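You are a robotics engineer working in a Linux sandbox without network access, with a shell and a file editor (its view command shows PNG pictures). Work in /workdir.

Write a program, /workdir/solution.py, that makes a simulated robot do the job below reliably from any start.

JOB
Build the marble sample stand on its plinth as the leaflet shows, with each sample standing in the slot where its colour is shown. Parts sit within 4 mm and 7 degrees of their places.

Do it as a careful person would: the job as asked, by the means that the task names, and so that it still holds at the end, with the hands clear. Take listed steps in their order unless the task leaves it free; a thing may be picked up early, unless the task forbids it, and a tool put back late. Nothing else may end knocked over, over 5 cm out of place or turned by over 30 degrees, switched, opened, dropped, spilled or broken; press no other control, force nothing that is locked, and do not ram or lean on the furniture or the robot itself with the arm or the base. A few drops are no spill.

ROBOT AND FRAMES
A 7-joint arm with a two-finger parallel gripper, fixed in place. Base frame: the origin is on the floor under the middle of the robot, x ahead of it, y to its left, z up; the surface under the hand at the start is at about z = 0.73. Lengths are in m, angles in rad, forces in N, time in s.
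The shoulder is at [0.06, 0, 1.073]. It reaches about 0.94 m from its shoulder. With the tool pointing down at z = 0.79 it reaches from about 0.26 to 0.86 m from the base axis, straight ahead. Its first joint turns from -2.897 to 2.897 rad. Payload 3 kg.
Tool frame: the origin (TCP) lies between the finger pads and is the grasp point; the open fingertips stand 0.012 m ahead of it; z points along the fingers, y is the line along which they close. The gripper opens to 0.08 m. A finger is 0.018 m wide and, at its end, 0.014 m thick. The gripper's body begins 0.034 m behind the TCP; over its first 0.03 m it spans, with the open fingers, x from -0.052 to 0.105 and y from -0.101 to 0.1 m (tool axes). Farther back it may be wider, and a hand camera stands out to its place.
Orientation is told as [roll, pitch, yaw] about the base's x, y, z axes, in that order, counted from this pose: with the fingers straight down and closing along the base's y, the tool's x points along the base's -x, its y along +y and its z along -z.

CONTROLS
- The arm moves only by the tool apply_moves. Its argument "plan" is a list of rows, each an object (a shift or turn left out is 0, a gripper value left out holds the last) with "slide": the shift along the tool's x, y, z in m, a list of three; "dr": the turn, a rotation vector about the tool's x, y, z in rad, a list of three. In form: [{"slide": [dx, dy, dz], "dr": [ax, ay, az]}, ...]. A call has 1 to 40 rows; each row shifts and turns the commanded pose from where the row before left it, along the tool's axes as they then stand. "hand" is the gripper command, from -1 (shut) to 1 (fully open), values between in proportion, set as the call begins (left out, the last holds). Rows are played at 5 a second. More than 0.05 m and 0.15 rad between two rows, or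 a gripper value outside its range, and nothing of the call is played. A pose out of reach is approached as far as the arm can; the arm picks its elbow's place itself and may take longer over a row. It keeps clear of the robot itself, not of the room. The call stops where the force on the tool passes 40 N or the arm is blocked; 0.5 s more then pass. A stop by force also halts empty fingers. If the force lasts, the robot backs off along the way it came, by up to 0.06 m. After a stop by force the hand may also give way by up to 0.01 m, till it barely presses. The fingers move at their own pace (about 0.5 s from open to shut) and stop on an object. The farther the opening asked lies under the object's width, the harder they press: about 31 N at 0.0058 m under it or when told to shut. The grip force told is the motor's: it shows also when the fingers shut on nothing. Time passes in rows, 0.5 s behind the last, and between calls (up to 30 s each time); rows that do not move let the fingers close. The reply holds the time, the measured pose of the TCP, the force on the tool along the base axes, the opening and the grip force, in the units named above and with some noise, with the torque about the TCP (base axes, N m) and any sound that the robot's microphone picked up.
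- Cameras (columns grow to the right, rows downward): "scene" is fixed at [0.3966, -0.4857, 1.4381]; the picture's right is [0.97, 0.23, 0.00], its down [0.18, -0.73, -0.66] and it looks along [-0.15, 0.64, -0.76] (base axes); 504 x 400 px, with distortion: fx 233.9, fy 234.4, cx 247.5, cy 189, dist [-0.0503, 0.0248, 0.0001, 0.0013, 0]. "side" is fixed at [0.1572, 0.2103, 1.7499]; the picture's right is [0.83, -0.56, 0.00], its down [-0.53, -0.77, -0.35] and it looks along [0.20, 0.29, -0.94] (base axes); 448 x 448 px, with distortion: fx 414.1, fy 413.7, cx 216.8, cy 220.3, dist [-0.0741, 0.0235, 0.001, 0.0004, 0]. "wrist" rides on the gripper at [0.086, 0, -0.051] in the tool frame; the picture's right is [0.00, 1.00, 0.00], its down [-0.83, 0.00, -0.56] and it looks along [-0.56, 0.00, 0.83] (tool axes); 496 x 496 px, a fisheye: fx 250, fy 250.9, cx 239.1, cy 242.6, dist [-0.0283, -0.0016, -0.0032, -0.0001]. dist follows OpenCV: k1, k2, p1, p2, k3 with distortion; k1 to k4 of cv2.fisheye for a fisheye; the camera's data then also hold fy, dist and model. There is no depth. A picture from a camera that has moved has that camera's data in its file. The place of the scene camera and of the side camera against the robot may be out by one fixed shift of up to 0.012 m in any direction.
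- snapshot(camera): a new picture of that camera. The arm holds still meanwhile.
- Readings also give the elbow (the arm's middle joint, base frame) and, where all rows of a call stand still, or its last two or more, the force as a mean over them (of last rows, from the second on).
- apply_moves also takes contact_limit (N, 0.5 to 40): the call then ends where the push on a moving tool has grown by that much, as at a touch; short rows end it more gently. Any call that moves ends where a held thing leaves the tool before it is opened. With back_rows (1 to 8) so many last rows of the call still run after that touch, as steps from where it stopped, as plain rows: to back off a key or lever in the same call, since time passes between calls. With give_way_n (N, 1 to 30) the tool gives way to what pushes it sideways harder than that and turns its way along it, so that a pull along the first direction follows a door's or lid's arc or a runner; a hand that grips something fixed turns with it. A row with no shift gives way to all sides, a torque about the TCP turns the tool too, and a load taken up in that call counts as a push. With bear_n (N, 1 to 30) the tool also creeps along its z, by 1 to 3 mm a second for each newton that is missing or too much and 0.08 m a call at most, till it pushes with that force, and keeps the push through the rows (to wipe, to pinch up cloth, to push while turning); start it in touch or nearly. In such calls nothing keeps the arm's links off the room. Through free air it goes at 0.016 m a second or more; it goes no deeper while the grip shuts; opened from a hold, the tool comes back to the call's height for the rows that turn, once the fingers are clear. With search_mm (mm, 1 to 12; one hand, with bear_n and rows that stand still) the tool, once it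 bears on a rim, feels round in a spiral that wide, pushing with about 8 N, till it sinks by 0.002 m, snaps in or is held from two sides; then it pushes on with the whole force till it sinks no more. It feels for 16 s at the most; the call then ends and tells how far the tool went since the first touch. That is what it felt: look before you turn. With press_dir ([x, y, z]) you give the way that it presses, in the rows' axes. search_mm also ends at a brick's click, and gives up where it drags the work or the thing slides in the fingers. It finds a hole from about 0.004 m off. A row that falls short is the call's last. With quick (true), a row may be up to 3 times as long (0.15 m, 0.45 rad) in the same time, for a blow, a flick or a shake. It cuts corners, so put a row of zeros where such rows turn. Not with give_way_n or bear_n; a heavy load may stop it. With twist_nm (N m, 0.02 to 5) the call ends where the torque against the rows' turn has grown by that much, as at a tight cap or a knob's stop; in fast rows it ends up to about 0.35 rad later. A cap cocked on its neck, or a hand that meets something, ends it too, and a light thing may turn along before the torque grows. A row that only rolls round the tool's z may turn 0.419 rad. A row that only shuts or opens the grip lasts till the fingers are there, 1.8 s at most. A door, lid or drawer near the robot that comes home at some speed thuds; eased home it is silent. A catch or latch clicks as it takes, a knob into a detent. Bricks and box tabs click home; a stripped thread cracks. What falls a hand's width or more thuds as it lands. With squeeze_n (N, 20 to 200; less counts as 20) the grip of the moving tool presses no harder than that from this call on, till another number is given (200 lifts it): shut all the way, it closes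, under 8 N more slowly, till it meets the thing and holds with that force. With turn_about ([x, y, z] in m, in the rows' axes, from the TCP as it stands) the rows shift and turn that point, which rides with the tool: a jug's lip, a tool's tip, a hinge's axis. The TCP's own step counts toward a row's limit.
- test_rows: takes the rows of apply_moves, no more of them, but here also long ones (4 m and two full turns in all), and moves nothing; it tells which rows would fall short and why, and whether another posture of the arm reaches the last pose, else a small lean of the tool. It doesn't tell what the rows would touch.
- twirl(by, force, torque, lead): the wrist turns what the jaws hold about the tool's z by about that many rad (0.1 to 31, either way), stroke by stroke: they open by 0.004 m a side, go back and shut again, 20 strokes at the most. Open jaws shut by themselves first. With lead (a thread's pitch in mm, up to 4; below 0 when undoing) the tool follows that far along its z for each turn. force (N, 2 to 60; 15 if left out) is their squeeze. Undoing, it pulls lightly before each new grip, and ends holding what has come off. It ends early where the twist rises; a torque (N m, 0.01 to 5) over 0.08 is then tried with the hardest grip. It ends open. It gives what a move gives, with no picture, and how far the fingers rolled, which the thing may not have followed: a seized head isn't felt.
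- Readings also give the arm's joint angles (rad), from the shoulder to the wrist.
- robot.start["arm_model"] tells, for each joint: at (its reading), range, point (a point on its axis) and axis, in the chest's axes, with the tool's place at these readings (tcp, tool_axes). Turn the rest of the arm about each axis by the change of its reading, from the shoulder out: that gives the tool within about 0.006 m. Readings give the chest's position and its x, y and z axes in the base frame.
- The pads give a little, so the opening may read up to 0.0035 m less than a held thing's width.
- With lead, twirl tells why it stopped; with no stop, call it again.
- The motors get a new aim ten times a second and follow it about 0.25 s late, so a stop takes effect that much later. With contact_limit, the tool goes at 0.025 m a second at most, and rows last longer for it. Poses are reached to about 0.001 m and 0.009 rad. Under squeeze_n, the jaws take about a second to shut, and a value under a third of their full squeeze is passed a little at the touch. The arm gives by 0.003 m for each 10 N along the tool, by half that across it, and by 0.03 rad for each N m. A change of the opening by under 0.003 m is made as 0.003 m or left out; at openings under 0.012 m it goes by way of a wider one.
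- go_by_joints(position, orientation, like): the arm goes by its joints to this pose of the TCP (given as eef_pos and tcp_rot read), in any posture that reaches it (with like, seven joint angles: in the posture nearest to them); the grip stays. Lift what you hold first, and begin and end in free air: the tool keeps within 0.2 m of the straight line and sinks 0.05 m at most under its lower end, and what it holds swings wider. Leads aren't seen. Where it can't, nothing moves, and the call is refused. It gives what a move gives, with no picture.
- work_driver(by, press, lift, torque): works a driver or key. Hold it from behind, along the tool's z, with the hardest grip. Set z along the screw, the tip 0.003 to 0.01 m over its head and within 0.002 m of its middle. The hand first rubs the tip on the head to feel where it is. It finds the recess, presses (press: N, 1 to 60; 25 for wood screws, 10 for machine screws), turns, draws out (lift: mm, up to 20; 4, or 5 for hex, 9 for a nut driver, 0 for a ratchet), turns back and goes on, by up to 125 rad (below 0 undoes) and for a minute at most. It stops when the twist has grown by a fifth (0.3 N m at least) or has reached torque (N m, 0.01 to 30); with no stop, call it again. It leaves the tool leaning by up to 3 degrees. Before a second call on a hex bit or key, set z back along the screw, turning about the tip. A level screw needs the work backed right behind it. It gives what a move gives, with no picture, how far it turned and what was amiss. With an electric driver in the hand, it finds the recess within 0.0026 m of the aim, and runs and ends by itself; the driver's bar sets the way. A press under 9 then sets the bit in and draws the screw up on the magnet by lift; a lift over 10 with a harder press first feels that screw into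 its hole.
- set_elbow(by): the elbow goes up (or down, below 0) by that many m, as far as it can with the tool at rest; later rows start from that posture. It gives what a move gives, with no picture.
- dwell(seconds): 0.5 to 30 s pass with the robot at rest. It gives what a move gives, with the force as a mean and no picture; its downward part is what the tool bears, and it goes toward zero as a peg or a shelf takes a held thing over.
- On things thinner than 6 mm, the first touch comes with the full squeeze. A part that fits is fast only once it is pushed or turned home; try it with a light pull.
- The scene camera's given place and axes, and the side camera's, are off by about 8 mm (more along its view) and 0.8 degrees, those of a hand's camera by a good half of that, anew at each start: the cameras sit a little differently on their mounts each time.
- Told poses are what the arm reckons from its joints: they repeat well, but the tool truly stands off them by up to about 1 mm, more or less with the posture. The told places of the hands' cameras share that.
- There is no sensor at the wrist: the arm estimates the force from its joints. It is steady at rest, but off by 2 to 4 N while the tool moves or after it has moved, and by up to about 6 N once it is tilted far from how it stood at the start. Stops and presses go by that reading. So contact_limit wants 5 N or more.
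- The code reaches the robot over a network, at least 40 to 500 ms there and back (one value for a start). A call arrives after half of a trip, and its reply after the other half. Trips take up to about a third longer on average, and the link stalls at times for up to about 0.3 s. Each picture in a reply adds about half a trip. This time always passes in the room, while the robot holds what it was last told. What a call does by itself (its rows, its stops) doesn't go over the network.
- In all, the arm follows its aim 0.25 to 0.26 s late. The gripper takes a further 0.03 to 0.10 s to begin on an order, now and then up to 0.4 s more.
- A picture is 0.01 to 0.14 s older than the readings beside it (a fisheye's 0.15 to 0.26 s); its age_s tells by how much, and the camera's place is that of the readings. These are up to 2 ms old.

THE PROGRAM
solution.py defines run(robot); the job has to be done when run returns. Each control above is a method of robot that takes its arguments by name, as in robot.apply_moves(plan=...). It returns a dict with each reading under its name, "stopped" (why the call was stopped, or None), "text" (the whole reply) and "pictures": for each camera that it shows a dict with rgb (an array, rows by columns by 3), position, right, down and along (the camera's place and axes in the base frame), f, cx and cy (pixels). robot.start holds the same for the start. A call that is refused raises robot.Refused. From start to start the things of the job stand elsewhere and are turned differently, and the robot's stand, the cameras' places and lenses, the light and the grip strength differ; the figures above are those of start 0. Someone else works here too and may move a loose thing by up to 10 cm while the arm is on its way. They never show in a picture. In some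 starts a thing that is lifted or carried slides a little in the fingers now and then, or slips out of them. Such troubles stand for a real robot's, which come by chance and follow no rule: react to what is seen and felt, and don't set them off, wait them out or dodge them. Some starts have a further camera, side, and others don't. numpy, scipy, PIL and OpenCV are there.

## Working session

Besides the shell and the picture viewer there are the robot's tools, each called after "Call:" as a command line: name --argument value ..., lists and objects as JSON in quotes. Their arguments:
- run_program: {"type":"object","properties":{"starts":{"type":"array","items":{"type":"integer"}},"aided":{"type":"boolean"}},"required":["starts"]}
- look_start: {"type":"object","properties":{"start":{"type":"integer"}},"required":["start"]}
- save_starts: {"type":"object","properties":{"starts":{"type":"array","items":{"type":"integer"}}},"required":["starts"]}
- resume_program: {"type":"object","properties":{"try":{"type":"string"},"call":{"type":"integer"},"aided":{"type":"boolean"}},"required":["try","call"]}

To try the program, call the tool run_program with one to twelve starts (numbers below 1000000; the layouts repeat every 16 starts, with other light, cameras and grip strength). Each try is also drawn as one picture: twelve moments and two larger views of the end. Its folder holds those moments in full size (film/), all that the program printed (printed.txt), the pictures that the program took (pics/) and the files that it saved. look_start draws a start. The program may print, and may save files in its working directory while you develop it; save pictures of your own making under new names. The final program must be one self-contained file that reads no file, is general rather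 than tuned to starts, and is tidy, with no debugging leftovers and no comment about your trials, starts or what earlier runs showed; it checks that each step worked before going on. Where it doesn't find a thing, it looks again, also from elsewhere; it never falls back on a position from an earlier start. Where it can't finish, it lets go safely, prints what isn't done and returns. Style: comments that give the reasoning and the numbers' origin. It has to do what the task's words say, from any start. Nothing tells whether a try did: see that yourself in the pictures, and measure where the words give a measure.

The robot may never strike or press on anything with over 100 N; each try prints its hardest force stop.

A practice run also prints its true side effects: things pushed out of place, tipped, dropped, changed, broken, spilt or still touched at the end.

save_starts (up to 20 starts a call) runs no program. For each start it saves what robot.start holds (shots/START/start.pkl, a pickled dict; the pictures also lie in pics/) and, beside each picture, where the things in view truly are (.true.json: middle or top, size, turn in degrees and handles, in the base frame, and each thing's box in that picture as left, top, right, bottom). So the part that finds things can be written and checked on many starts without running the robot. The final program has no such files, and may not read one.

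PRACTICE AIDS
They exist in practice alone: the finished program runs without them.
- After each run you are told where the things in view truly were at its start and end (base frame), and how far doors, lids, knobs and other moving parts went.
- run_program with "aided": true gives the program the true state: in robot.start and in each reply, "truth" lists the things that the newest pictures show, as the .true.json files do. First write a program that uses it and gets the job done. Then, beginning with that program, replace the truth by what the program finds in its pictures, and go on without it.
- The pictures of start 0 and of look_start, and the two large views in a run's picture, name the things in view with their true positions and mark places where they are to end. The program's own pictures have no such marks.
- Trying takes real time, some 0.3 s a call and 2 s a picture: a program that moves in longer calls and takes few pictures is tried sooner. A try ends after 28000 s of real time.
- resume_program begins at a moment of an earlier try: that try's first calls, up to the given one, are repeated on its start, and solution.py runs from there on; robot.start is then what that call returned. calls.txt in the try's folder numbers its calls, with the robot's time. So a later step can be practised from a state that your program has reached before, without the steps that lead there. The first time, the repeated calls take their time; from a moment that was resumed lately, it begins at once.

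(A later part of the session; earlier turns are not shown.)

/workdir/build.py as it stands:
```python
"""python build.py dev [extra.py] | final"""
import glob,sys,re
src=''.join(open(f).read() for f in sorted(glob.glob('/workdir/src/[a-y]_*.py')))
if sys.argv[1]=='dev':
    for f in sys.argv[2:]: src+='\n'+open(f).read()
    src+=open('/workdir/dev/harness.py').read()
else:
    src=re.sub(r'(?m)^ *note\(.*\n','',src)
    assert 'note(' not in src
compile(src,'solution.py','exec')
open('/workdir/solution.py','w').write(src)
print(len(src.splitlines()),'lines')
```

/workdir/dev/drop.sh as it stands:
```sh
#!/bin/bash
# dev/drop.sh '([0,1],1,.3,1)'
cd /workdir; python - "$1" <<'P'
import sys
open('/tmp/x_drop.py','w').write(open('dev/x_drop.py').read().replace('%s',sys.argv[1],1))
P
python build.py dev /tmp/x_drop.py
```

```bash
cd /workdir && cat src/g_bench.py
```

```text
# Views in the plinth's frame, as arguments of looking_at. The first three show the whole bench;
# the next five ring the plinth for the calibration; the rest are for what has not been found.
OVERVIEWS = [(0, 0, 0, 440, 0, 28), (-280, 30, 0, 440, 10, 28), (280, -40, 0, 440, -20, 28)]
RING = [(0, 0, 0, 300, -75, 15), (0, 0, 0, 280, -30, 40), (0, -60, 0, 260, 0, 8),
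        (0, 0, 0, 280, 30, 40), (0, 0, 0, 300, 75, 15)]
FURTHER = [(300, 60, 0, 380, 10, 35), (250, -150, 0, 380, -50, 10), (0, 120, 0, 400, 0, 40),
           (-330, 0, 0, 380, 40, 25), (-150, -150, 0, 400, 0, 10)]
# Views round a spot: distance, yaw and slant. The first three that can be reached are used.
AROUND = [(320, 0, 30), (320, 70, 28), (320, -70, 28), (320, 0, 5), (340, 35, 40), (340, -35, 40),
          (400, 0, 45)]
INSPECTION = [(0, 0, 70, 300, 0, 42), (0, 0, 70, 300, -40, 35), (0, 0, 70, 300, 40, 35),
              (0, 0, 70, 280, 0, 15)]


class Bench:
    """What stands on the table: finds it all, and keeps track of it."""

    def __init__(self, arm):
        self.arm, self.table = arm, 0.73
        self.plinth, self.holder, self.things, self.parts = None, None, [], []
        self.hold = None

    def others(self, *but):
        """The things on the table, without the one in the hand."""
        return [t for t in self.things if t not in but and not (self.hold and t is self.hold.part)]

    def standing(self, *but):
        return posed(self.others(*but))

    def space(self, *but):
        return Space(self.standing(*but), self.table)

    def group(self, base):
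        return [base] + [thing for thing in self.things if thing.base is base]

    def look(self, picture=None):
        view = self.arm.look(picture)
        ahead = view.camera[:3, 3] + 0.2 * view.camera[:3, 2]
        view.table = table_tone(view, np.r_[ahead[:2], self.table])
        return view

    def look_from(self, spots, frame):
        """Takes pictures from over all that the kit holds: its tallest part stands 0.18 m high."""
        views = []
        for pose in (frame @ looking_at(*spot) for spot in spots):
            if reachable(pose):
                self.arm.go(pose, rest=3)
                views.append(self.look())
        return views

    def find_plinth(self, picture):
        """Finds the plinth roughly: from where the hand starts, or else from both sides of that."""
        start, body = self.arm.pose, [(PLINTH, HERE)]
        probes = pattern(body, GREEN_STONE)
        for swing in (0, 25, -25, 50, -50):
            if swing:
                self.arm.go(turn(Z * swing * DEG) @ raised(start, 0.08), rest=3)
            view = self.look(None if swing else picture)
            middle = np.r_[self.arm.pose[:2, 3], self.table + 22 * MM]
            # Only the slots tell its front from its back.
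            fits = [Fit([view], placed(body, pose), pose, loose(20, 8, 0.01, 5),
                        span=loose(20, 0, 0, 6))
                    for _, guess in candidates([view], middle, 0.6, probes, all_round(180, 6), 2)
                    for pose in (guess, guess @ turn(Z * np.pi))]
            note("plinth", [round(fit.support, 2) for fit in fits])
            best = max(fits, key=lambda fit: fit.support, default=None)
            if best and best.support > 0.75:
                return raised(level(best.pose), middle[2] - best.pose[2, 3])
        raise Trouble("the plinth was not found")

    def find_kit(self, views):
        """The rack, the cheeks' holder, the leaflet and both rails."""
        def fits(name, body, probes, height, yaws, need, count=1):
            middle = np.r_[self.plinth.pose[:2, 3], self.table + height * MM]
            poses, yaws = [], yaws + heading(self.plinth.pose)
            # A long thing gives several candidates along itself, so many are tried for each.
            for fit in find(views, body, probes, middle, 0.65, yaws, count=8 * count):
                note("kit", name, fit.score, fit.support, fit.merit, six(fit.pose))
                taken = Space([(body[0][0], pose) for pose in poses], 0)
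                if fit.merit > need and taken.gap(apply(fit.pose, body[0][0].core)) > 0:
                    poses.append(fit.pose)
            if len(poses) < count:
                raise Trouble(f"the {name} was not found")
            return poses[:count]

        # Rack, holder and leaflet are set out for whoever faces the plinth.
        facing = all_round(124, 4) - 60 * DEG
        rail = [(RAIL, HERE)]
        return (fits("rack", FULL_RACK, RACK_PATTERN, 18, facing, 0.45)
                + fits("cheeks' holder", FULL_HOLDER, pattern(FULL_HOLDER[1:], DARK_WOOD), 24,
                       facing, 0.45)
                + fits("leaflet", [(LEAFLET, SHEET)], LEAFLET_PATTERN, 3, facing, 0.55)
                + fits("rail", rail, pattern(rail, PALE_WOOD), 24, all_round(180, 4), 0.6, 2))

    def survey(self, picture):
        rough = self.find_plinth(picture)
        views = self.look_from(OVERVIEWS, rough)
        self.arm.mount_error, pose = calibrate(views + self.look_from(RING, rough), rough)
        self.arm.fix_mount()
        self.table = pose[2, 3] - 22 * MM
        self.plinth = Part("plinth", PLINTH, pose, GREEN_STONE)
        try:
            self.list_parts(views, *self.find_kit(views))
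        except Trouble as trouble:
            print(f"Looking again, since {trouble}.")
            views = self.look_from(FURTHER + OVERVIEWS, pose)
            self.list_parts(views, *self.find_kit(views))

    def list_parts(self, views, rack, holder, leaflet, *rails):
        """Reads the leaflet's colours, and lists the parts in the order of the leaflet's steps."""
        rack, holder = Part("rack", RACK, rack, BARE), Part("holder", CHEEK_HOLDER, holder, BARE)
        leaflet = Part("leaflet", LEAFLET, leaflet @ SHEET, anything)
        shown = [colour_at(views, apply(leaflet.pose, SWATCH + (x * MM, 0, z * MM)))
                 for x, z in SHOWN]
        found = [colour_at(views, apply(rack.pose @ inner, SAMPLE_TOP)) for inner in SAMPLES_HELD]
        order, margin = match_colours(shown, found)
        note("colours", order, margin)
        # The likest two of nine well-told colours differ by 0.15 on this scale.
        if margin < 0.04:
            raise Trouble("the samples' colours could not be told apart")

        cheeks, parts = [], []
        for name, side, inner in zip(("left cheek", "right cheek"), (-1, 1), CHEEKS_HELD):
            cheeks.append(Part(name, CHEEK, holder.pose @ inner, DARK_WOOD, holder))
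            cheeks[-1].seats = [(self.plinth, shift(side * CHEEK_X * MM, CHEEK_Y * MM,
                                                    -CHEEK_DEPTH * MM))]
        # The rails go in before the header, which would stand in the hand's way.
        for name, pose, (y, floor) in zip(("front rail", "back rail"), rails, SEATS):
            parts.append(Part(name, RAIL, pose, PALE_WOOD))
            parts[-1].seats = [(cheek, shift(0, y * MM, (floor - RAIL_NOTCH + 24) * MM))
                               for cheek in cheeks]
        parts.append(Part("header", HEADER, rack.pose @ HEADER_HELD, GREEN_PAINT, rack))
        parts[-1].seats = [(cheek, shift(0, FORK[0] * MM, (FORK[1] - HEADER_NOTCH) * MM))
                           for cheek in cheeks]
        # The outer samples of a row go first, while there is room for a finger on both sides.
        rows = (("front", self.plinth, FRONT_Y), ("middle", parts[0], 0), ("back", parts[1], 0))
        for row, (name, host, y) in enumerate(rows):
            for column, side in ((0, "left"), (2, "right"), (1, "centre")):
                k = order[3 * row + column]
                # Its sides are darker than its top, from which the colour was taken.
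                looks = like(found[k] - (0, 0, 0.25), (0.08, 0.08, 0.3))
                parts.append(Part(f"{side} sample of the {name} row", SAMPLE,
                                  rack.pose @ SAMPLES_HELD[k], looks, rack))
                parts[-1].seats = [(host, shift((column - 1) * PITCH * MM, y * MM,
                                                -SAMPLE_DEPTH * MM))]
        self.holder, self.parts = holder, cheeks + parts
        self.things = [self.plinth, rack, holder, leaflet] + self.parts

    def follow(self, view, base, held=()):
        """Refits a base and all that stands in it as one body. False if it isn't where it was.

        This also takes out the arm's own error of about 1 mm, which changes with its posture.
        """
        group = self.group(base)
        fit = Fit([view], posed(group), base.pose, loose(2, 1.5, 0.3, 0.7),
                  self.standing(*group) + list(held), loose(2.5, 1.5, 0, 0))
        note("follow", base.name, fit.six / loose(1, 1, 1, 1), fit.support, fit.merit, round(fit.count))
        if fit.merit < 0.4:
            return False
        for thing in group:
            thing.pose = fit.move @ thing.pose
        return True

    def relocate(self, view, base, held=()):
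        """Looks for a base that has been moved, with all that stands in it."""
        group, frame = self.group(base), level(base.pose)
        body = [(thing.shape, inv(frame) @ thing.pose) for thing in group]
        probes = [probe for thing, member in zip(group, body) if thing.looks is not BARE
                  for probe in pattern([member], thing.looks)]
        yaws = heading(frame) + all_round(124, 4) - 60 * DEG
        fits = find([view], body, probes, frame[:3, 3], 0.15, yaws, held) if probes else []
        note("relocate", base.name, [(round(fit.merit, 2), six(fit.move)) for fit in fits[:2]])
        if fits and fits[0].merit > 0.5:
            for thing in group:
                thing.pose = fits[0].move @ thing.pose

    def refit(self, views, part, pose, sigma, span=None, start=(0,) * 6, held=()):
        """Fits one part. sigma and span count about its middle, along and across the level."""
        flat = pose[:3, np.abs(pose[2, :2]).argmin()]
        frame = shift(*apply(pose, part.shape.centre)) @ turn(Z * bearing_of(flat))
        fit = Fit(views, [(part.shape, pose)], frame, sigma, self.standing(part) + list(held), span,
                  start)
        fit.pose = fit.move @ pose
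        note("refit", part.name, fit.six / loose(1, 1, 1, 1), fit.support, fit.merit, round(fit.count))
        return fit

    def colour_shows(self, view, part, pose):
        """How well the part's colour shows where it would be at pose, from 0 to 1."""
        points = apply(pose, part.shape.core)
        points = points[view.open_to(points, self.standing(part))]
        return part.looks(tones_at(view, points)).mean() if len(points) > 4 else 0

    def confirm(self, view, part):
        """Whether a part shows in its seat, by its edges and its colour. It may be stuck higher."""
        fit = self.refit([view], part, part.goal(), loose(0.8, 3, 1, 0.7), loose(0, 4.5, 0, 0),
                         np.r_[3 * MM * Z, 0, 0, 0])
        colour = self.colour_shows(view, part, fit.pose)
        note("confirm", part.name, fit.merit, colour, part.misses(fit.pose).mean(0) * 1000)
        if fit.merit > 0.45 and colour > 0.2 and part.stands_at(part.goal(), fit.pose):
            self.seat(part, fit.pose)
            return True
        return False

    def seat(self, part, pose):
        """Notes a part as built in. It rests on its seat's floor, somewhere within the play."""
        x, y, _, _, _, yaw = as_six(inv(part.goal()) @ pose)
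        part.pose = part.goal() @ shift(*np.clip([x, y], -MM, MM)) @ turn(Z * yaw)
        part.base, part.lost = self.plinth, False

    def guesses(self, clues, part, radius):
        """Poses that a lost part may have."""
        middle, centre = np.r_[part.middle()[:2], self.table], shift(*part.shape.centre)
        poses = Hunt(clues, part.shape, middle, radius).poses(RESTS[part.shape])
        # Only its slots tell which side of a rail is up, and only its notches the header's foot.
        rolls = all_round(360, {RAIL: 90, HEADER: 180}.get(part.shape, 360))
        rolls = [centre @ turn(X * roll) @ inv(centre) for roll in rolls]
        return [pose @ roll for pose in poses for roll in rolls][:12]

    def spot(self, views, part, radius):
        """Looks for a lost part in any pose, within radius of the last one known. True if found."""
        clues = [Clues(view, part, self.others(part), self.table) for view in views]
        home = part.home and part.home[0].pose @ part.home[1]
        best, found, space = 0.25, None, self.space(part)
        known = [part.pose, part.goal()] + [home] * bool(part.home)
        # The hunt goes by chance, so it is repeated while no clear match has come up.
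        for _ in views:
            for guess in known + self.guesses(clues, part, radius):
                fit = self.refit(views, part, guess, loose(5, 5, 4, 4), loose(3, 0, 0, 2))
                colour = np.mean([clue.colour(apply(fit.pose, part.shape.core)) for clue in clues])
                note("spot", part.name, fit.merit, colour, six(fit.pose), space.gap(apply(fit.pose, part.shape.skin)) * 1000) if fit.merit * colour > 0.1 else None
                # It has to rest on something.
                if (fit.merit > 0.4 and space.gap(apply(fit.pose, part.shape.skin)) < 5 * MM
                        and fit.merit * max(colour, 0) ** 0.5 > best):
                    best, found = fit.merit * colour ** 0.5, fit
            if found and found.merit > 0.68:
                break
            known = [found.pose] if found else []
        note("best", setattr(self, "best", best))
        if found is None:
            return False
        # Of poses that look alike, it has the one that it takes the least turn to get into.
        part.pose = max((found.pose @ twin for twin in TWINS[part.shape]),
                        key=lambda pose: np.trace(inv(part.pose) @ pose))
        part.base, part.lost = None, False
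        if part.stands_at(part.goal(), part.pose):
            self.seat(part, part.pose)
        elif part.home and part.stands_at(home, part.pose):
            part.pose, part.base = home, part.home[0]
        note("found", part.name, best, found.merit, part.base and part.base.name, six(part.pose), part.middle() * 1000)
        return True

    def match_veins(self, view, sample):
        """Tells which of its look-alike poses a sample has. False unless its front shows."""
        pose = self.refit([view], sample, sample.pose, loose(2, 2, 2, 2), loose(2, 2, 0, 0)).pose
        twins, others = [pose @ twin for twin in TWINS[SAMPLE]], self.standing(sample)
        # The patterns may be shifted by 2 mm. Unrelated ones correlate by up to about 0.2.
        scores = [cv2.matchTemplate(np.pad(sample.veins, 4), veins(view, twin, others),
                                    cv2.TM_CCORR_NORMED).max() for twin in twins]
        note("veins", sample.name, np.argmax(scores), np.array(scores, float))
        if max(scores) > 0.27:
            sample.pose = twins[np.argmax(scores)]
        return max(scores) > 0.27

    def free_places(self, part, rest):
        """Places for a part on the table in front of the plinth, 30 mm clear of all else."""
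        if part.shape is HEADER and abs(rest[2, 0]) > 0.9:
            # On its end the header stands only in a slot: those of the cheeks' holder are free.
            return [self.holder.pose @ slot @ turn(Z * yaw * DEG) @ rest
                    for slot in CHEEKS_HELD for yaw in (90, -90)]
        frame = raised(level(self.plinth.pose), self.table - self.plinth.pose[2, 3])
        space = Space(self.standing(part), 0)
        places = [shift(x * MM, y * MM) @ turn(Z * yaw) @ rest for y in (-160, -220, -280)
                  for x in (0, -100, 100, -200, 200, -300, 300) for yaw in all_round(360, 45)]
        # The table ends about 0.4 m in front of the plinth's middle.
        return [frame @ place for place in places
                if apply(place, part.shape.corners)[:, 1].min() > -0.34
                and space.gap(apply(frame @ place, part.shape.skin)) >= Space.FAR]

    def moves(self, part, pose, ranks):
        """Yields (pose, grip, place, rank): into the stand (rank -1), then to the ranked rests."""
        space, shape = self.space(part), part.shape
        twins = [pose, pose @ HALF_TURN] if shape is RAIL else [pose]
        for move in space.moves(part, twins, GRIPS[shape], [part.goal()]):
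            yield (*move, -1)
        for rank, rest in enumerate(RESTS[shape][:ranks]):
            grips = pinches(shape, pose) + pinches(shape, rest) + GRIPS[shape]
            for move in islice(space.moves(part, [pose], grips, self.free_places(part, rest)), 24):
                yield (*move, rank)

    def plan(self, part):
        """The grip for a part, if any, and a place on the table if it can't go straight in.

        A place will do only if the part can be brought on from there, by ever better ways of
        resting, into the stand.
        """
        dead_ends = set()

        def first_move(start, ranks):
            for pose, grip, place, rank in self.moves(part, start, ranks):
                if rank < 0:
                    return pose, grip, None
                if place.tobytes() not in dead_ends and first_move(place, rank):
                    return pose, grip, place
                dead_ends.add(place.tobytes())
            return None

        move = first_move(part.pose, len(RESTS[part.shape]))
        part.pose, grip, place = move or (part.pose, None, None)
        return grip, place
```

```bash
cd /workdir && cat src/h_job.py
```

```text
def in_plane(shift_x, shift_z, degrees):
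    """A slide between the pads (mm), with a turn about the line along which they close."""
    return np.array([shift_x * MM, 0, shift_z * MM, 0, degrees * DEG, 0])


class Hold:
    """A part in the fingers. `pose` is where it was last seen in the tool frame."""

    # The pads centre a part and square it up. In their plane it is where it stood, which is
    # known better in height than along the table.
    SQUARED = np.array([0, 0.3 * MM, 0, 0.3 * DEG, 0, 0.3 * DEG])
    FIRM = SQUARED + in_plane(0.6, 0.4, 0.4)
    # Its weight and the rims that it meets push it up or down and turn it, but not sideways.
    SLID = SQUARED + in_plane(0.8, 10, 10)
    SLIDES = [in_plane(0, z, degrees) for z in (0, 5, 10, -5) for degrees in (0, -4, 4, -8, 8)]

    def __init__(self, part, grip, hand):
        self.part, self.grip = part, grip
        x, _, z, _, about_y, _ = as_six(inv(hand) @ part.pose @ grip.taking)
        self.pose = self.taken = shift(x, 0, z) @ turn(Y * about_y) @ inv(grip.tool)
        self.level = turn(Y * np.arctan2(-hand[2, 0], -hand[2, 2]))
        self.merit = 0.7

    def load(self):
        return apply(self.pose, self.part.shape.skin)

    def posed(self, view):
        return [(self.part.shape, view.hand @ self.pose)]

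    def fit(self, view, others, sigma, span=None, start=(0,) * 6):
        shape, pose = self.part.shape, view.hand @ self.taken
        points = apply(pose, shape.core)
        points = points[view.open_to(points, others)]
        if len(points) < 4:
            raise Trouble("it is hidden in the fingers")
        tint = np.median(tint_of(log_light(sample_image(view.light, view.pixels(points)))), 0)
        frame = view.hand @ self.level
        return Fit([view], [(shape, pose)], frame, sigma, others, span, start, tint)

    def measure(self, view, others):
        """Sees where the part is in the fingers. It may have slid, or been turned by a rim."""
        near = self.fit(view, others, self.FIRM)
        far = self.fit(view, others, self.SLID, in_plane(1, 3, 2))
        if max(near.merit, far.merit) < self.merit - 0.12:
            far = best_fit(self.fit(view, others, self.SLID, in_plane(1, 3, 2), start)
                           for start in self.SLIDES)
        note("hold", near.six / loose(1, 1, 1, 1), near.support, near.merit, round(near.count), "far", far.six[[0, 2, 4]] / [MM, MM, DEG], far.merit)
        if far.merit > near.merit + 0.15:
            self.taken = inv(view.hand) @ far.move @ view.hand @ self.taken
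            near = self.fit(view, others, self.FIRM)
        if near.merit < 0.25:
            raise Trouble("it doesn't show in the fingers")
        self.pose, self.merit = inv(view.hand) @ near.move @ view.hand @ self.taken, near.merit


class Job:
    """Takes the parts one by one and puts them in, checking each step."""

    # After a part has met a rim, it is aimed to one side and the other (mm); the play is 1.5 mm.
    # A cheek or a sample doesn't tell on which side it was stopped, so x and y take turns.
    SIDESTEPS = (0, 0.7, -0.7, 1.4, -1.4, 0, 2.1, -2.1, 0)
    DODGES = ((0, 0), (0, 0.8), (0, -0.8), (0.7, 0), (-0.7, 0), (0, 1.6), (0, -1.6), (1.3, 0),
              (-1.3, 0))

    def __init__(self, robot):
        self.arm = Arm(robot)
        self.bench = Bench(self.arm)
        self.centred = False

    @property
    def hold(self):
        return self.bench.hold

    def travel(self, target, opening=None):
        """Goes to target clear of things, setting the fingers on the way to a given opening."""
        load = self.hold and self.hold.load()
        way = self.bench.space().route(self.arm.pose, target, opening or self.arm.width, load)
        if opening and abs(opening - self.arm.width) > 2 * MM:
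            if len(way) > 1:
                self.arm.go(way.pop(0), rest=0)
            self.arm.open(opening)
        self.arm.go(*way, rest=3)

    def views_from(self, poses):
        """Yields pictures from those of the poses that the hand can get to."""
        for pose in poses:
            load = self.hold and self.hold.load()
            if reachable(pose, fold=0.28) and self.bench.space().room(pose, 0.08, load) > 15 * MM:
                try:
                    self.travel(pose, None if self.hold else 0.08)
                except Trouble:
                    self.arm.unwind()
                else:
                    yield self.bench.look()

    def views_of(self, point):
        """Yields pictures of a place on the table from several sides."""
        # No two searches get quite the same views, so what misled one needn't mislead the next.
        bearing = bearing_of(point - SHOULDER) + RANDOM.uniform(-20, 20) * DEG
        frame = shift(*point[:2], self.bench.table) @ turn(Z * (bearing - np.pi / 2))
        return self.views_from(frame @ looking_at(0, 0, 20, *spot) for spot in AROUND)

    def seek(self, part):
        """Looks for a part that isn't where it should be: close by, and then all over the bench."""
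        bench, views = self.bench, []
        for view in islice(self.views_of(part.middle()), 3):
            views.append(view)
            if part.base and not bench.follow(view, part.base):
                bench.relocate(view, part.base)
            if part.base is bench.plinth and bench.confirm(view, part):
                return
        if views and bench.spot(views, part, 0.25):
            return
        for spot in OVERVIEWS + FURTHER:
            # One far view gives a rough pose only, which close ones have to bear out.
            for view in self.views_from([bench.plinth.pose @ looking_at(*spot)]):
                last = part.pose
                if bench.spot([view], part, 1):
                    if bench.spot(list(islice(self.views_of(part.middle()), 3)), part, 0.2):
                        return
                    part.pose, part.base, part.lost = last, None, True
        raise Trouble("it can't be found")

    def find_top(self, sample):
        """Looks closely at the faces of a fallen sample. It is square, so only its veins tell how
        it has tumbled, and by them it goes in the way up that it came."""
        for side in (-90, 90):
            bearing = bearing_of(sample.pose[:, 1]) + side * DEG
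            frame = shift(*sample.middle()) @ turn(Z * bearing)
            poses = (frame @ looking_at(0, 0, 0, away, yaw, 45)
                     for away in (130, 190) for yaw in (0, 25, -25, 50, -50))
            for view in islice(self.views_from(poses), 1):
                if self.bench.match_veins(view, sample):
                    return

    def take(self, part, grip):
        bench, arm = self.bench, self.arm
        self.travel(over(part.pose @ grip.taking, LIFT), grip.opening)
        view = bench.look()
        # In a holder the part has only its play; seen with the holder, it is placed much better.
        if part.base and bench.follow(view, part.base):
            fit = bench.refit([view], part, part.pose, loose(0.4, 0.2, 0.2, 0.4))
        else:
            fit = bench.refit([view], part, part.pose, loose(3, 1.5, 0.3, 2), loose(4, 0, 0, 3))
        note("colour", bench.colour_shows(view, part, fit.pose))
        if fit.merit < (0.65 if part.shape is RAIL else 0.35):
            raise Trouble("it is not where it was")
        part.pose = fit.pose
        if part.shape is SAMPLE and not np.any(part.veins):
            part.veins = veins(view, part.pose, bench.standing(part))
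        tool = part.pose @ grip.taking
        if arm.feel((over(tool, LIFT - 5 * MM), 2 * MM), (tool, 5 * MM), limit=10):
            raise Trouble("the hand met something on its way down")
        arm.play([tool], 2)
        note("at grip", six(inv(tool) @ arm.pose))
        hold = Hold(part, grip, arm.pose)
        arm.open(0)
        note("closed", arm.width * 1000, arm.force)
        # The pads give a little, so the opening may read up to 3.5 mm under the part's width.
        if not -4 * MM < arm.width - grip.width < 1.5 * MM:
            raise Trouble("the fingers did not close on it")
        bench.hold, part.base = hold, None
        # Gently out of its slot, which holds it by 18 mm at most.
        if arm.feel((raised(tool, 0.022), 3 * MM), limit=20):
            raise Trouble("it does not come up")
        arm.go(raised(tool, 0.05), rest=1)

    def centre_on(self, view):
        """Learns from the first part held where the fingers' middle is, across the picture."""
        fit = self.hold.fit(view, self.bench.standing(), Hold.FIRM + np.r_[3 * MM * Y, 0, 0, 0],
                            np.r_[3 * MM * Y, 0, 0, 0])
        note("centre", fit.six / loose(1, 1, 1, 1), fit.merit)
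        if fit.merit > 0.45:
            self.arm.remount(-fit.six[1] * Y)
            view.hand, self.centred = view.hand @ shift(y=fit.six[1]), True

    def holding(self):
        return self.hold and self.arm.width > self.hold.grip.width - 4 * MM

    def see_hold(self):
        """Takes a picture, and sees in it where the part is in the fingers."""
        if not self.holding():
            raise Trouble("it has slipped out")
        view = self.bench.look()
        if not self.centred:
            self.centre_on(view)
        self.hold.measure(view, self.bench.standing())
        return view

    def sight(self, hosts=False):
        """Sees the held part and the stand in one picture. Gives the part's pose."""
        bench, view = self.bench, self.see_hold()
        held = self.hold.posed(view)
        if not bench.follow(view, bench.plinth, held):
            return None
        # The parts that will carry it may have shifted in their own play.
        for host, _ in self.hold.part.seats * hosts:
            if host.base:
                fit = bench.refit([view], host, host.pose, loose(0.5, 0.05, 0.1, 0.3), held=held)
                if fit.merit > 0.55 and fit.count > 15:
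                    host.pose = fit.pose
        return held[0][1]

    def come_over(self, part):
        """Brings the held part over its seat, and finds the stand again if that has been moved."""
        self.see_hold()
        for _ in range(2):
            self.travel(raised(part.goal(), SINK[part.shape] + 0.02) @ inv(self.hold.pose))
            if self.sight(hosts=True) is not None:
                return
            for view in islice(self.views_of(self.bench.plinth.middle()), 1):
                self.bench.relocate(view, self.bench.plinth, self.hold.posed(view))
        raise Trouble("the stand is not where it was")

    def line_up(self, part, hover):
        """Holds the part at a pose counted from its place. Gives how much too high it ends up."""
        wanted = apply(hover, CORNERS[part.shape]) - CORNERS[part.shape]
        # The arm lands within about 0.3 mm, so a closer landing is waited for a few times only.
        for allowed in (0.45, 0.5, 0.6, 0.7, 0.8, 1.0, 1.5):
            self.arm.settle(part.goal() @ hover @ inv(self.hold.pose))
            pose = self.sight()
            if pose is not None:
                misses = part.misses(pose) - wanted
                note("off", misses.mean(0) * 1000, np.abs(misses[:, :2]).max(0) * 1000)
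                if np.abs(misses[:, :2]).max() < allowed * MM:
                    return misses[:, 2].mean()
        raise Trouble("it can't be lined up with its seat")

    def lower(self, part, dodge, force):
        """One try at putting the held part in. Gives its corners' heights over the floor."""
        arm, dodge, short = self.arm, shift(*np.array(dodge) * MM), self.hold.grip.short
        hover, *way = [dodge @ pose for pose in WAYS_IN[part.shape]]
        too_high = self.line_up(part, hover)
        goal = part.goal()
        tool = inv(hover) @ inv(goal) @ arm.target
        # Aimed 2 mm past the floor, it is pressed home.
        for k, pose in enumerate(way + [raised(dodge, short or -2 * MM)]):
            if arm.feel((goal @ raised(pose, -too_high) @ tool, 1.2 * MM), limit=force) and k == 0:
                break
        if part.shape is SAMPLE:
            if part.misses(arm.pose @ self.hold.pose)[:, 2].mean() > max(short + MM, 5 * MM):
                note("search")
                # It rests on the rim, so the slot is felt for.
                arm.bear([], 2, search_mm=3)
        # A part that rests on a rim by one end turns in the fingers and is hardly felt.
        pose = self.sight()
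        return part.misses(arm.pose @ self.hold.pose if pose is None else pose)[:, 2]

    def put_in(self, part):
        short, stops = self.hold.grip.short, [0, 0]
        self.come_over(part)
        for attempt, dodge in enumerate(self.DODGES):
            if part.shape in NOTCH:
                dodge = [self.SIDESTEPS[n] for n in stops]
            heights = self.lower(part, dodge, 7 + attempt)
            note("down", part.name, bool(self.arm.stopped), heights * 1000, dodge, self.arm.force)
            if heights.max() < (short + 1.5 * MM if short else 3 * MM):
                break
            # Seen end on, a cheek that a rim has tipped by 4 degrees is better gripped anew.
            if part.shape is CHEEK and np.ptp(heights) > 8 * MM:
                raise Trouble("it has turned in the fingers")
            # In its seats but short by a notch's depth, a part has missed along its length.
            if part.shape in NOTCH:
                stops[int(abs(heights.max() - SINK[part.shape] + NOTCH[part.shape]) < 3 * MM)] += 1
            self.arm.go(raised(self.arm.pose, SINK[part.shape] + 5 * MM - heights.min()),
                        spacing=5 * MM)
        else:
            raise Trouble("it does not go in")
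        self.release(part.goal())
        part.base = self.bench.plinth
        view = self.bench.look()
        if not (self.bench.follow(view, part.base) and self.bench.confirm(view, part)):
            self.seek(part)

    def release(self, place):
        """Opens the fingers by 3 mm a side and draws them up."""
        hold, self.bench.hold = self.hold, None
        hold.part.pose, hold.part.lost = place, True
        self.arm.open(hold.grip.release)
        self.arm.go(over(self.arm.pose, LIFT + 5 * MM), spacing=0.015)

    def set_down(self, place):
        """Puts the held part down. It may have slid, so the table is felt for."""
        arm, tool = self.arm, place @ inv(self.hold.pose)
        self.travel(raised(tool, 0.035))
        if not self.holding():
            raise Trouble("it has slipped out")
        if not arm.feel((raised(tool, 0.012), 2.5 * MM), (raised(tool, -0.012), 1.2 * MM), limit=8):
            raise Trouble("the table was not felt under it")
        note("set down", (arm.pose[2, 3] - tool[2, 3]) * 1000, bool(arm.stopped))
        self.release(place)

    def drag(self, part):
        """Draws a part that can't be gripped into the open, with the shut fingers pressed on it."""
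        arm, bench = self.arm, self.bench
        tool, way = bench.space(part).way_out(part, apply(bench.plinth.pose, -0.2 * Y))
        note("drag", part.name, six(tool @ DOWN), six(way))
        self.travel(raised(tool, LIFT), MM)
        if not arm.feel((raised(tool, 8 * MM), 2.5 * MM), (raised(tool, -8 * MM), 1.2 * MM)):
            raise Trouble("it is not where it was")
        arm.bear([arm.target] * 4 + between(arm.target, way @ arm.target, 4 * MM))
        part.pose, part.lost = way @ part.pose, True
        arm.go(raised(arm.pose, LIFT), spacing=0.015)

    def let_go(self):
        """Frees the hand after a trouble: what it still holds is put down on the table."""
        arm, bench, hold = self.arm, self.bench, self.hold
        if self.holding():
            # It may sit in a slot, and not as was thought, so it first goes straight up.
            if bench.space().room(arm.pose, arm.width, hold.load()) < 15 * MM:
                arm.feel((over(arm.pose, 0.05), 4 * MM), limit=20)
            space, part, to_tool = bench.space(), hold.part, inv(hold.pose)
            places = (place for rest in RESTS[part.shape]
                      for place in space.ways_down(part, to_tool, hold.grip.release,
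                                                   bench.free_places(part, rest)))
            for place in islice(places, 0, 12, 4):
                with suppress(Trouble):
                    return self.set_down(place)
        if self.holding():
            arm.feel((raised(arm.pose, bench.table - arm.pose[2, 3]), 2 * MM), limit=8)
            return self.release(arm.pose @ hold.pose)
        if hold:
            # It has fallen from the hand.
            bench.hold, height = None, apply(arm.pose, hold.load())[:, 2].min() - bench.table
            hold.part.pose = raised(arm.pose @ hold.pose, -height)
        if bench.space().room(arm.pose, arm.width) < 10 * MM:
            arm.open(arm.width + 6 * MM)
            arm.go(over(arm.pose, LIFT), spacing=0.015)

    def build(self, part):
        """Brings one part into the stand, whatever has become of it. False if that fails."""
        bench, troubles = self.bench, 0
        for _ in range(12):
            grip = None
            self.arm.unwind()
            try:
                if part.lost:
                    self.seek(part)
                if part.base is bench.plinth:
                    return True
                if part.base is None and np.any(part.veins):
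                    self.find_top(part)
                if any(other.rests_on(part) for other in bench.group(bench.plinth)):
                    raise Trouble("it is out of place, but other parts stand on it")
                grip, place = bench.plan(part)
                if grip is None:
                    self.drag(part)
                    continue
                note("grip", part.name, grip.cost, six(grip.tool @ DOWN), six(grip.rock)[3], grip.short * 1000, np.array(wrist(part.pose @ grip.taking)), place is not None and six(place))
                self.take(part, grip)
                if place is None:
                    self.put_in(part)
                else:
                    self.set_down(place)
            except Trouble as trouble:
                print(f"The {part.name}: {trouble}.")
                note("TROUBLE", part.name, trouble, (self.arm.stopped or "")[:60], self.arm.width * 1000)
                with suppress(Trouble):
                    self.let_go()
                part.lost = True
                part.failed_grips += [grip] if grip else []
                # With no grip to try, one more look is all that can help.
                troubles += grip is None
                if troubles == 2:
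                    break
        return part not in self.missing()

    def inspect(self):
        """Looks at the stand from the front and both sides. Parts not seen in it count as lost."""
        bench = self.bench
        doubtful = [part for part in bench.parts if part.base is bench.plinth]
        for view in self.views_from(bench.plinth.pose @ looking_at(*spot) for spot in INSPECTION):
            if not bench.follow(view, bench.plinth):
                bench.relocate(view, bench.plinth)
            doubtful = [part for part in doubtful if not bench.confirm(view, part)]
            if not doubtful:
                break
        for part in doubtful:
            part.lost = True

    def missing(self):
        bench = self.bench
        return [part for part in bench.parts if part.lost or part.base is not bench.plinth]

    def do(self, picture):
        self.bench.survey(picture)
        for _ in range(3):
            # A sample that can't be got at may be easier once the others have left the rack.
            for part in self.missing():
                if not self.build(part) and part.shape is not SAMPLE:
                    raise Trouble(f"the {part.name} could not be put in")
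            self.inspect()
            if not self.missing():
                return
        raise Trouble("not all of the parts could be put in")


def run(robot):
    job = Job(robot)
    try:
        job.do(robot.start["pictures"]["wrist"])
        print("The stand is built, and every part was seen in its place.")
    except Exception as trouble:
        # Whatever the cause, nothing is left hanging in the fingers.
        with suppress(Trouble, robot.Refused):
            job.let_go()
        left = ", ".join(part.name for part in job.missing()) or "all of the parts"
        print(f"Stopped, since {trouble}. Not in place: {left}.")
```

```bash
cd /workdir && dev/drop.sh '([5,6,7,8,9,10,11,12,13],13,.8,.5)' && cat dev/x_drop.py
```

```text
2173 lines

# ---- dev: lets parts fall on purpose, to practise the recovery
import os as _os
DROP = %s      # part indices to drop, index after which to stop, share of drops in carry
_rng = np.random.default_rng(int.from_bytes(_os.urandom(4), 'little'))
_st = {'job': None, 'todo': {}, 'armed': None}
_play, _take, _build = Arm.play, Job.take, Job.build
class _Done(BaseException): pass
def _newtake(self, part, grip):
    k = self.bench.parts.index(part)
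    _st['job'] = self; _st['armed'] = None
    if k in DROP[0] and k not in _st['todo'] and _rng.random() < DROP[3]:
        _st['todo'][k] = 1
        _st['armed'] = dict(kind='carry' if _rng.random() < DROP[2] else 'lift', h=_rng.uniform(.022, .05), rows=int(_rng.integers(2, 11)), z0=None)
    elif k in DROP[0]: _st['todo'][k] = 1
    return _take(self, part, grip)
def _newplay(self, poses, rest=0, **o):
    a = _st['armed']; job = _st['job']
    if a and job.hold and len(poses) and 'contact_limit' not in o:
        if a['kind'] == 'lift':
            _play(self, between(self.target, raised(self.target, a['h'] - .022)))
            more = between(self.target, raised(self.target, .015))
        elif a['z0'] is None:
            a['z0'] = 1
            return _play(self, poses, rest, **o)
        else:
            n = min(a['rows'], len(poses) - 1)
            _play(self, poses[:n]); more = poses[n:n + 2]
        _st['armed'] = None
        note('DROP', job.hold.part.name, a['kind'], a['h'] * 1000, a['rows'], six(self.pose @ job.hold.pose))
        _play(self, more, 1, hand=float(np.clip((self.width + .006) / .04 - 1, -1, 1)))
        _play(self, [], 2, hand=-1)
        self.stopped = 'dev drop: the held thing left the tool'
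        return False
    return _play(self, poses, rest, **o)
def _newbuild(self, part):
    if self.bench.parts.index(part) > DROP[1]: raise _Done()
    return _build(self, part)
Arm.play, Job.take, Job.build = _newplay, _newtake, _newbuild
_run0 = run
def run(robot):
    _st.update(job=None, todo={}, armed=None)
    try: _run0(robot)
    except _Done: print('dev: done')
```

Call:
run_program --starts '[122,123,124,125,126,128]' --aided true

```text
start 122: the program ran to its end; ended at 667 s after 378 calls; force stops 0; side effects: none; picture: runs/029_start122/film.png
truly, at the start (base frame, m): stepped cheek middle [0.743, 0.498, 0.823], turned -39.0 degrees; stepped cheek middle [0.794, 0.456, 0.823], turned -39.0 degrees; slotted rail middle [0.596, 0.155, 0.742], turned -36.0 degrees; slotted rail middle [0.718, 0.197, 0.742], turned -24.0 degrees; header sign middle [0.328, 0.622, 0.759], turned -40.0 degrees; black marble sample middle [0.254, 0.534, 0.761], turned -40.0 degrees; yellow marble sample middle [0.352, 0.524, 0.761], turned -40.0 degrees; green marble sample middle [0.226, 0.629, 0.761], turned -40.0 degrees; red marble sample middle [0.289, 0.576, 0.761], turned -40.0 degrees; white marble sample middle [0.281, 0.439, 0.761], turned -40.0 degrees; blue marble sample middle [0.218, 0.492, 0.761], turned -40.0 degrees; brown marble sample middle [0.317, 0.482, 0.761], turned -40.0 degrees; pink marble sample middle [0.156, 0.545, 0.761], turned -40.0 degrees; grey marble sample middle [0.191, 0.587, 0.761], turned -40.0 degrees; sample holder middle [0.273, 0.557, 0.739], turned -40.0 degrees; white marble tile middle [0.117, 0.707, 0.737], turned -49.0 degrees
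truly, at the end (base frame, m): stepped cheek middle [0.505, 0.51, 0.823], turned -45.0 degrees; stepped cheek middle [0.652, 0.364, 0.823], turned -45.0 degrees; slotted rail middle [0.556, 0.414, 0.782], turned -45.0 degrees; slotted rail middle [0.588, 0.447, 0.824], turned -45.0 degrees; header sign middle [0.612, 0.47, 0.903], turned -45.0 degrees; black marble sample middle [0.48, 0.426, 0.765], turned -45.0 degrees; yellow marble sample middle [0.523, 0.381, 0.765], turned -45.0 degrees; green marble sample middle [0.567, 0.337, 0.765], turned -45.0 degrees; red marble sample middle [0.512, 0.458, 0.807], turned -45.0 degrees; white marble sample middle [0.555, 0.414, 0.807], turned -45.0 degrees; blue marble sample middle [0.6, 0.37, 0.807], turned -45.0 degrees; brown marble sample middle [0.543, 0.491, 0.849], turned -45.0 degrees; pink marble sample middle [0.587, 0.447, 0.849], turned -45.0 degrees; grey marble sample middle [0.631, 0.403, 0.849], turned -45.0 degrees; stand plinth middle [0.564, 0.423, 0.741], turned -45.0 degrees; leaflet middle [0.577, 0.72, 0.863], turned -43.0 degrees
The right sample of the front row: the arm was stopped on its way (dev drop: the held thing left the tool).
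The left sample of the back row: the arm was stopped on its way (dev drop: the held thing left the tool).
The stand is built, and every part was seen in its place.

start 123: the program ran to its end; ended at 1213 s after 548 calls; force stops 1, the hardest at 40 N; side effects: none; picture: runs/029_start123/film.png
truly, at the start (base frame, m): stepped cheek middle [0.711, -0.099, 0.823], turned -69.0 degrees; stepped cheek middle [0.734, -0.161, 0.823], turned -69.0 degrees; slotted rail middle [0.429, -0.009, 0.742], turned 63.0 degrees; slotted rail middle [0.56, -0.162, 0.742], turned 95.0 degrees; header sign middle [0.647, 0.412, 0.759], turned -81.0 degrees; black marble sample middle [0.534, 0.394, 0.761], turned -81.0 degrees; yellow marble sample middle [0.601, 0.321, 0.761], turned -81.0 degrees; green marble sample middle [0.575, 0.483, 0.761], turned -81.0 degrees; red marble sample middle [0.588, 0.402, 0.761], turned -81.0 degrees; white marble sample middle [0.492, 0.304, 0.761], turned -81.0 degrees; blue marble sample middle [0.479, 0.385, 0.761], turned -81.0 degrees; brown marble sample middle [0.546, 0.313, 0.761], turned -81.0 degrees; pink marble sample middle [0.466, 0.466, 0.761], turned -81.0 degrees; grey marble sample middle [0.521, 0.475, 0.761], turned -81.0 degrees; stand plinth middle [0.648, 0.1, 0.741], turned -90.0 degrees; cheek holder middle [0.723, -0.13, 0.742], turned -69.0 degrees
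truly, at the end (base frame, m): stepped cheek middle [0.667, 0.204, 0.823], turned -90.0 degrees; stepped cheek middle [0.669, -0.003, 0.823], turned -90.0 degrees; slotted rail middle [0.636, 0.1, 0.782], turned 91.0 degrees; slotted rail middle [0.682, 0.101, 0.824], turned 90.0 degrees; header sign middle [0.715, 0.1, 0.903], turned -90.0 degrees; black marble sample middle [0.59, 0.163, 0.765], turned -90.0 degrees; yellow marble sample middle [0.59, 0.1, 0.765], turned -90.0 degrees; green marble sample middle [0.59, 0.039, 0.765], turned -90.0 degrees; red marble sample middle [0.636, 0.162, 0.807], turned -90.0 degrees; white marble sample middle [0.636, 0.101, 0.807], turned -89.0 degrees; blue marble sample middle [0.637, 0.038, 0.807], turned -89.0 degrees; brown marble sample middle [0.681, 0.162, 0.849], turned -90.0 degrees; pink marble sample middle [0.681, 0.101, 0.849], turned -90.0 degrees; grey marble sample middle [0.682, 0.039, 0.849], turned -90.0 degrees; stand plinth middle [0.648, 0.1, 0.741], turned -90.0 degrees; cheek holder middle [0.723, -0.13, 0.742], turned -69.0 degrees
The left sample of the front row: the arm was stopped on its way (dev drop: the held thing left the tool).
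The right sample of the front row: the arm was stopped on its way (dev drop: the held thing left the tool).
The left sample of the middle row: the arm was stopped on its way (dev drop: the held thing left the tool).
The right sample of the middle row: the arm was stopped on its way (dev drop: the held thing left the tool).
The centre sample of the middle row: the arm was stopped on its way (dev drop: the held thing left the tool).
The right sample of the back row: the arm was stopped on its way (dev drop: the held thing left the tool).
The right sample of the back row: it is not where it was.
The right sample of the back row: the fingers did not close on it.
The stand is built, and every part was seen in its place.

start 124: the program ran to its end; ended at 1076 s after 502 calls; force stops 0; side effects: none; picture: runs/029_start124/film.png
truly, at the start (base frame, m): stepped cheek middle [0.642, 0.513, 0.823], turned -63.0 degrees; stepped cheek middle [0.672, 0.455, 0.823], turned -63.0 degrees; slotted rail middle [0.29, 0.353, 0.742], turned -105.0 degrees; slotted rail middle [0.581, 0.317, 0.742], turned -60.0 degrees; header sign middle [0.241, 0.792, 0.759], turned -39.0 degrees; black marble sample middle [0.169, 0.703, 0.761], turned -39.0 degrees; yellow marble sample middle [0.267, 0.694, 0.761], turned -39.0 degrees; green marble sample middle [0.14, 0.797, 0.761], turned -39.0 degrees; red marble sample middle [0.203, 0.745, 0.761], turned -39.0 degrees; white marble sample middle [0.198, 0.608, 0.761], turned -39.0 degrees; blue marble sample middle [0.134, 0.66, 0.761], turned -39.0 degrees; brown marble sample middle [0.232, 0.651, 0.761], turned -39.0 degrees; pink marble sample middle [0.07, 0.712, 0.761], turned -39.0 degrees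; grey marble sample middle [0.105, 0.754, 0.761], turned -39.0 degrees
truly, at the end (base frame, m): stepped cheek middle [0.363, 0.652, 0.823], turned -45.0 degrees; stepped cheek middle [0.51, 0.505, 0.823], turned -45.0 degrees; slotted rail middle [0.414, 0.555, 0.782], turned -45.0 degrees; slotted rail middle [0.446, 0.588, 0.824], turned -45.0 degrees; header sign middle [0.469, 0.611, 0.903], turned -45.0 degrees; black marble sample middle [0.338, 0.567, 0.765], turned -46.0 degrees; yellow marble sample middle [0.382, 0.523, 0.765], turned -45.0 degrees; green marble sample middle [0.426, 0.48, 0.765], turned -45.0 degrees; red marble sample middle [0.37, 0.599, 0.807], turned -46.0 degrees; white marble sample middle [0.414, 0.555, 0.807], turned -45.0 degrees; blue marble sample middle [0.457, 0.512, 0.807], turned -45.0 degrees; brown marble sample middle [0.402, 0.631, 0.849], turned -45.0 degrees; pink marble sample middle [0.445, 0.588, 0.849], turned -45.0 degrees; grey marble sample middle [0.49, 0.544, 0.849], turned -45.0 degrees; stand plinth middle [0.423, 0.564, 0.741], turned -45.0 degrees; sample holder middle [0.188, 0.726, 0.739], turned -39.0 degrees
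The right sample of the front row: the arm was stopped on its way (dev drop: the held thing left the tool).
The left sample of the middle row: the arm was stopped on its way (dev drop: the held thing left the tool).
The right sample of the middle row: the arm was stopped on its way (dev drop: the held thing left the tool).
The centre sample of the middle row: the arm was stopped on its way (dev drop: the held thing left the tool).
The stand is built, and every part was seen in its place.

start 125: the program ran to its end; ended at 900 s after 492 calls; force stops 0; side effects: none; picture: runs/029_start125/film.png
truly, at the start (base frame, m): stepped cheek middle [0.717, -0.321, 0.823], turned -92.0 degrees; stepped cheek middle [0.714, -0.386, 0.823], turned -92.0 degrees; slotted rail middle [0.486, -0.117, 0.742], turned 96.0 degrees; slotted rail middle [0.503, -0.38, 0.742], turned 104.0 degrees; header sign middle [0.717, 0.168, 0.759], turned -114.0 degrees; black marble sample middle [0.611, 0.214, 0.761], turned -114.0 degrees; yellow marble sample middle [0.629, 0.117, 0.761], turned -114.0 degrees; green marble sample middle [0.695, 0.267, 0.761], turned -114.0 degrees; red marble sample middle [0.662, 0.192, 0.761], turned -114.0 degrees; white marble sample middle [0.528, 0.161, 0.761], turned -114.0 degrees; blue marble sample middle [0.561, 0.236, 0.761], turned -114.0 degrees; brown marble sample middle [0.578, 0.139, 0.761], turned -114.0 degrees; pink marble sample middle [0.594, 0.311, 0.761], turned -114.0 degrees; grey marble sample middle [0.644, 0.289, 0.761], turned -114.0 degrees; white marble tile middle [0.532, 0.417, 0.737], turned -94.0 degrees; green marble tile middle [0.6, 0.419, 0.737], turned -95.0 degrees
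truly, at the end (base frame, m): stepped cheek middle [0.668, 0.004, 0.823], turned -90.0 degrees; stepped cheek middle [0.668, -0.204, 0.823], turned -90.0 degrees; slotted rail middle [0.636, -0.099, 0.782], turned 90.0 degrees; slotted rail middle [0.682, -0.1, 0.824], turned 90.0 degrees; header sign middle [0.715, -0.1, 0.903], turned -90.0 degrees; black marble sample middle [0.59, -0.038, 0.765], turned -90.0 degrees; yellow marble sample middle [0.59, -0.099, 0.765], turned -90.0 degrees; green marble sample middle [0.59, -0.162, 0.765], turned -90.0 degrees; red marble sample middle [0.636, -0.037, 0.807], turned -89.0 degrees; white marble sample middle [0.635, -0.1, 0.807], turned -90.0 degrees; blue marble sample middle [0.635, -0.161, 0.807], turned -90.0 degrees; brown marble sample middle [0.682, -0.039, 0.849], turned -89.0 degrees; pink marble sample middle [0.682, -0.1, 0.849], turned -90.0 degrees; grey marble sample middle [0.681, -0.162, 0.849], turned -90.0 degrees; stand plinth middle [0.648, -0.1, 0.741], turned -90.0 degrees; sample holder middle [0.639, 0.202, 0.739], turned -114.0 degrees
The left sample of the front row: the arm was stopped on its way (dev drop: the held thing left the tool).
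The centre sample of the middle row: the arm was stopped on its way (dev drop: the held thing left the tool).
The left sample of the back row: the arm was stopped on its way (dev drop: the held thing left the tool).
The right sample of the back row: the arm was stopped on its way (dev drop: the held thing left the tool).
The centre sample of the back row: the arm was stopped on its way (dev drop: the held thing left the tool).
The stand is built, and every part was seen in its place.

start 126: the program ran to its end; ended at 708 s after 414 calls; force stops 0; side effects: none; picture: runs/029_start126/film.png
truly, at the start (base frame, m): stepped cheek middle [0.776, 0.425, 0.823], turned -47.0 degrees; stepped cheek middle [0.821, 0.377, 0.823], turned -47.0 degrees; slotted rail middle [0.566, 0.067, 0.742], turned -27.0 degrees; slotted rail middle [0.776, 0.192, 0.742], turned -150.0 degrees; header sign middle [0.33, 0.664, 0.759], turned -59.0 degrees; black marble sample middle [0.232, 0.605, 0.761], turned -59.0 degrees; yellow marble sample middle [0.321, 0.563, 0.761], turned -59.0 degrees; green marble sample middle [0.237, 0.703, 0.761], turned -59.0 degrees; red marble sample middle [0.279, 0.633, 0.761], turned -59.0 degrees; white marble sample middle [0.227, 0.506, 0.761], turned -59.0 degrees; blue marble sample middle [0.185, 0.577, 0.761], turned -59.0 degrees; brown marble sample middle [0.274, 0.535, 0.761], turned -59.0 degrees; pink marble sample middle [0.142, 0.647, 0.761], turned -59.0 degrees; grey marble sample middle [0.19, 0.675, 0.761], turned -59.0 degrees; sample holder middle [0.257, 0.62, 0.739], turned -59.0 degrees; stand plinth middle [0.529, 0.458, 0.741], turned -45.0 degrees
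truly, at the end (base frame, m): stepped cheek middle [0.469, 0.546, 0.823], turned -45.0 degrees; stepped cheek middle [0.616, 0.399, 0.823], turned -45.0 degrees; slotted rail middle [0.52, 0.449, 0.782], turned -45.0 degrees; slotted rail middle [0.552, 0.481, 0.824], turned -45.0 degrees; header sign middle [0.576, 0.505, 0.903], turned -45.0 degrees; black marble sample middle [0.444, 0.461, 0.765], turned -45.0 degrees; yellow marble sample middle [0.488, 0.417, 0.765], turned -45.0 degrees; green marble sample middle [0.532, 0.373, 0.765], turned -45.0 degrees; red marble sample middle [0.476, 0.493, 0.807], turned -44.0 degrees; white marble sample middle [0.519, 0.449, 0.807], turned -45.0 degrees; blue marble sample middle [0.563, 0.405, 0.807], turned -45.0 degrees; brown marble sample middle [0.508, 0.525, 0.849], turned -45.0 degrees; pink marble sample middle [0.552, 0.481, 0.849], turned -45.0 degrees; grey marble sample middle [0.596, 0.438, 0.849], turned -44.0 degrees; stand plinth middle [0.529, 0.458, 0.741], turned -45.0 degrees; sample holder middle [0.257, 0.62, 0.739], turned -59.0 degrees
The right sample of the front row: the arm was stopped on its way (dev drop: the held thing left the tool).
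The stand is built, and every part was seen in its place.

start 128: the program ran to its end; ended at 1053 s after 510 calls; force stops 0; side effects: none; picture: runs/029_start128/film.png
truly, at the start (base frame, m): stepped cheek middle [0.668, 0.485, 0.823], turned -49.0 degrees; stepped cheek middle [0.712, 0.436, 0.823], turned -49.0 degrees; slotted rail middle [0.465, 0.214, 0.742], turned -176.0 degrees; slotted rail middle [0.603, 0.313, 0.742], turned -61.0 degrees; header sign middle [0.233, 0.802, 0.759], turned -54.0 degrees; black marble sample middle [0.141, 0.734, 0.761], turned -54.0 degrees; yellow marble sample middle [0.234, 0.701, 0.761], turned -54.0 degrees; green marble sample middle [0.136, 0.833, 0.761], turned -54.0 degrees; red marble sample middle [0.185, 0.767, 0.761], turned -54.0 degrees; white marble sample middle [0.145, 0.635, 0.761], turned -54.0 degrees; blue marble sample middle [0.096, 0.701, 0.761], turned -54.0 degrees; brown marble sample middle [0.189, 0.668, 0.761], turned -54.0 degrees; pink marble sample middle [0.048, 0.767, 0.761], turned -54.0 degrees; grey marble sample middle [0.092, 0.8, 0.761], turned -54.0 degrees
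truly, at the end (base frame, m): stepped cheek middle [0.363, 0.652, 0.823], turned -45.0 degrees; stepped cheek middle [0.511, 0.505, 0.823], turned -45.0 degrees; slotted rail middle [0.446, 0.588, 0.824], turned -45.0 degrees; slotted rail middle [0.414, 0.555, 0.782], turned -45.0 degrees; header sign middle [0.47, 0.611, 0.903], turned -45.0 degrees; black marble sample middle [0.338, 0.566, 0.765], turned -45.0 degrees; yellow marble sample middle [0.381, 0.523, 0.765], turned -45.0 degrees; green marble sample middle [0.425, 0.479, 0.765], turned -45.0 degrees; red marble sample middle [0.371, 0.599, 0.807], turned -45.0 degrees; white marble sample middle [0.414, 0.555, 0.807], turned -45.0 degrees; blue marble sample middle [0.458, 0.512, 0.807], turned -44.0 degrees; brown marble sample middle [0.402, 0.631, 0.849], turned -45.0 degrees; pink marble sample middle [0.446, 0.588, 0.849], turned -45.0 degrees; grey marble sample middle [0.49, 0.545, 0.849], turned -44.0 degrees; stand plinth middle [0.423, 0.564, 0.741], turned -45.0 degrees; sample holder middle [0.165, 0.752, 0.739], turned -54.0 degrees
The right sample of the front row: the arm was stopped on its way (dev drop: the held thing left the tool).
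The centre sample of the front row: the arm was stopped on its way (dev drop: the held thing left the tool).
The left sample of the middle row: the arm was stopped on its way (dev drop: the held thing left the tool).
The centre sample of the back row: the arm was stopped on its way (dev drop: the held thing left the tool).
The stand is built, and every part was seen in its place.
```

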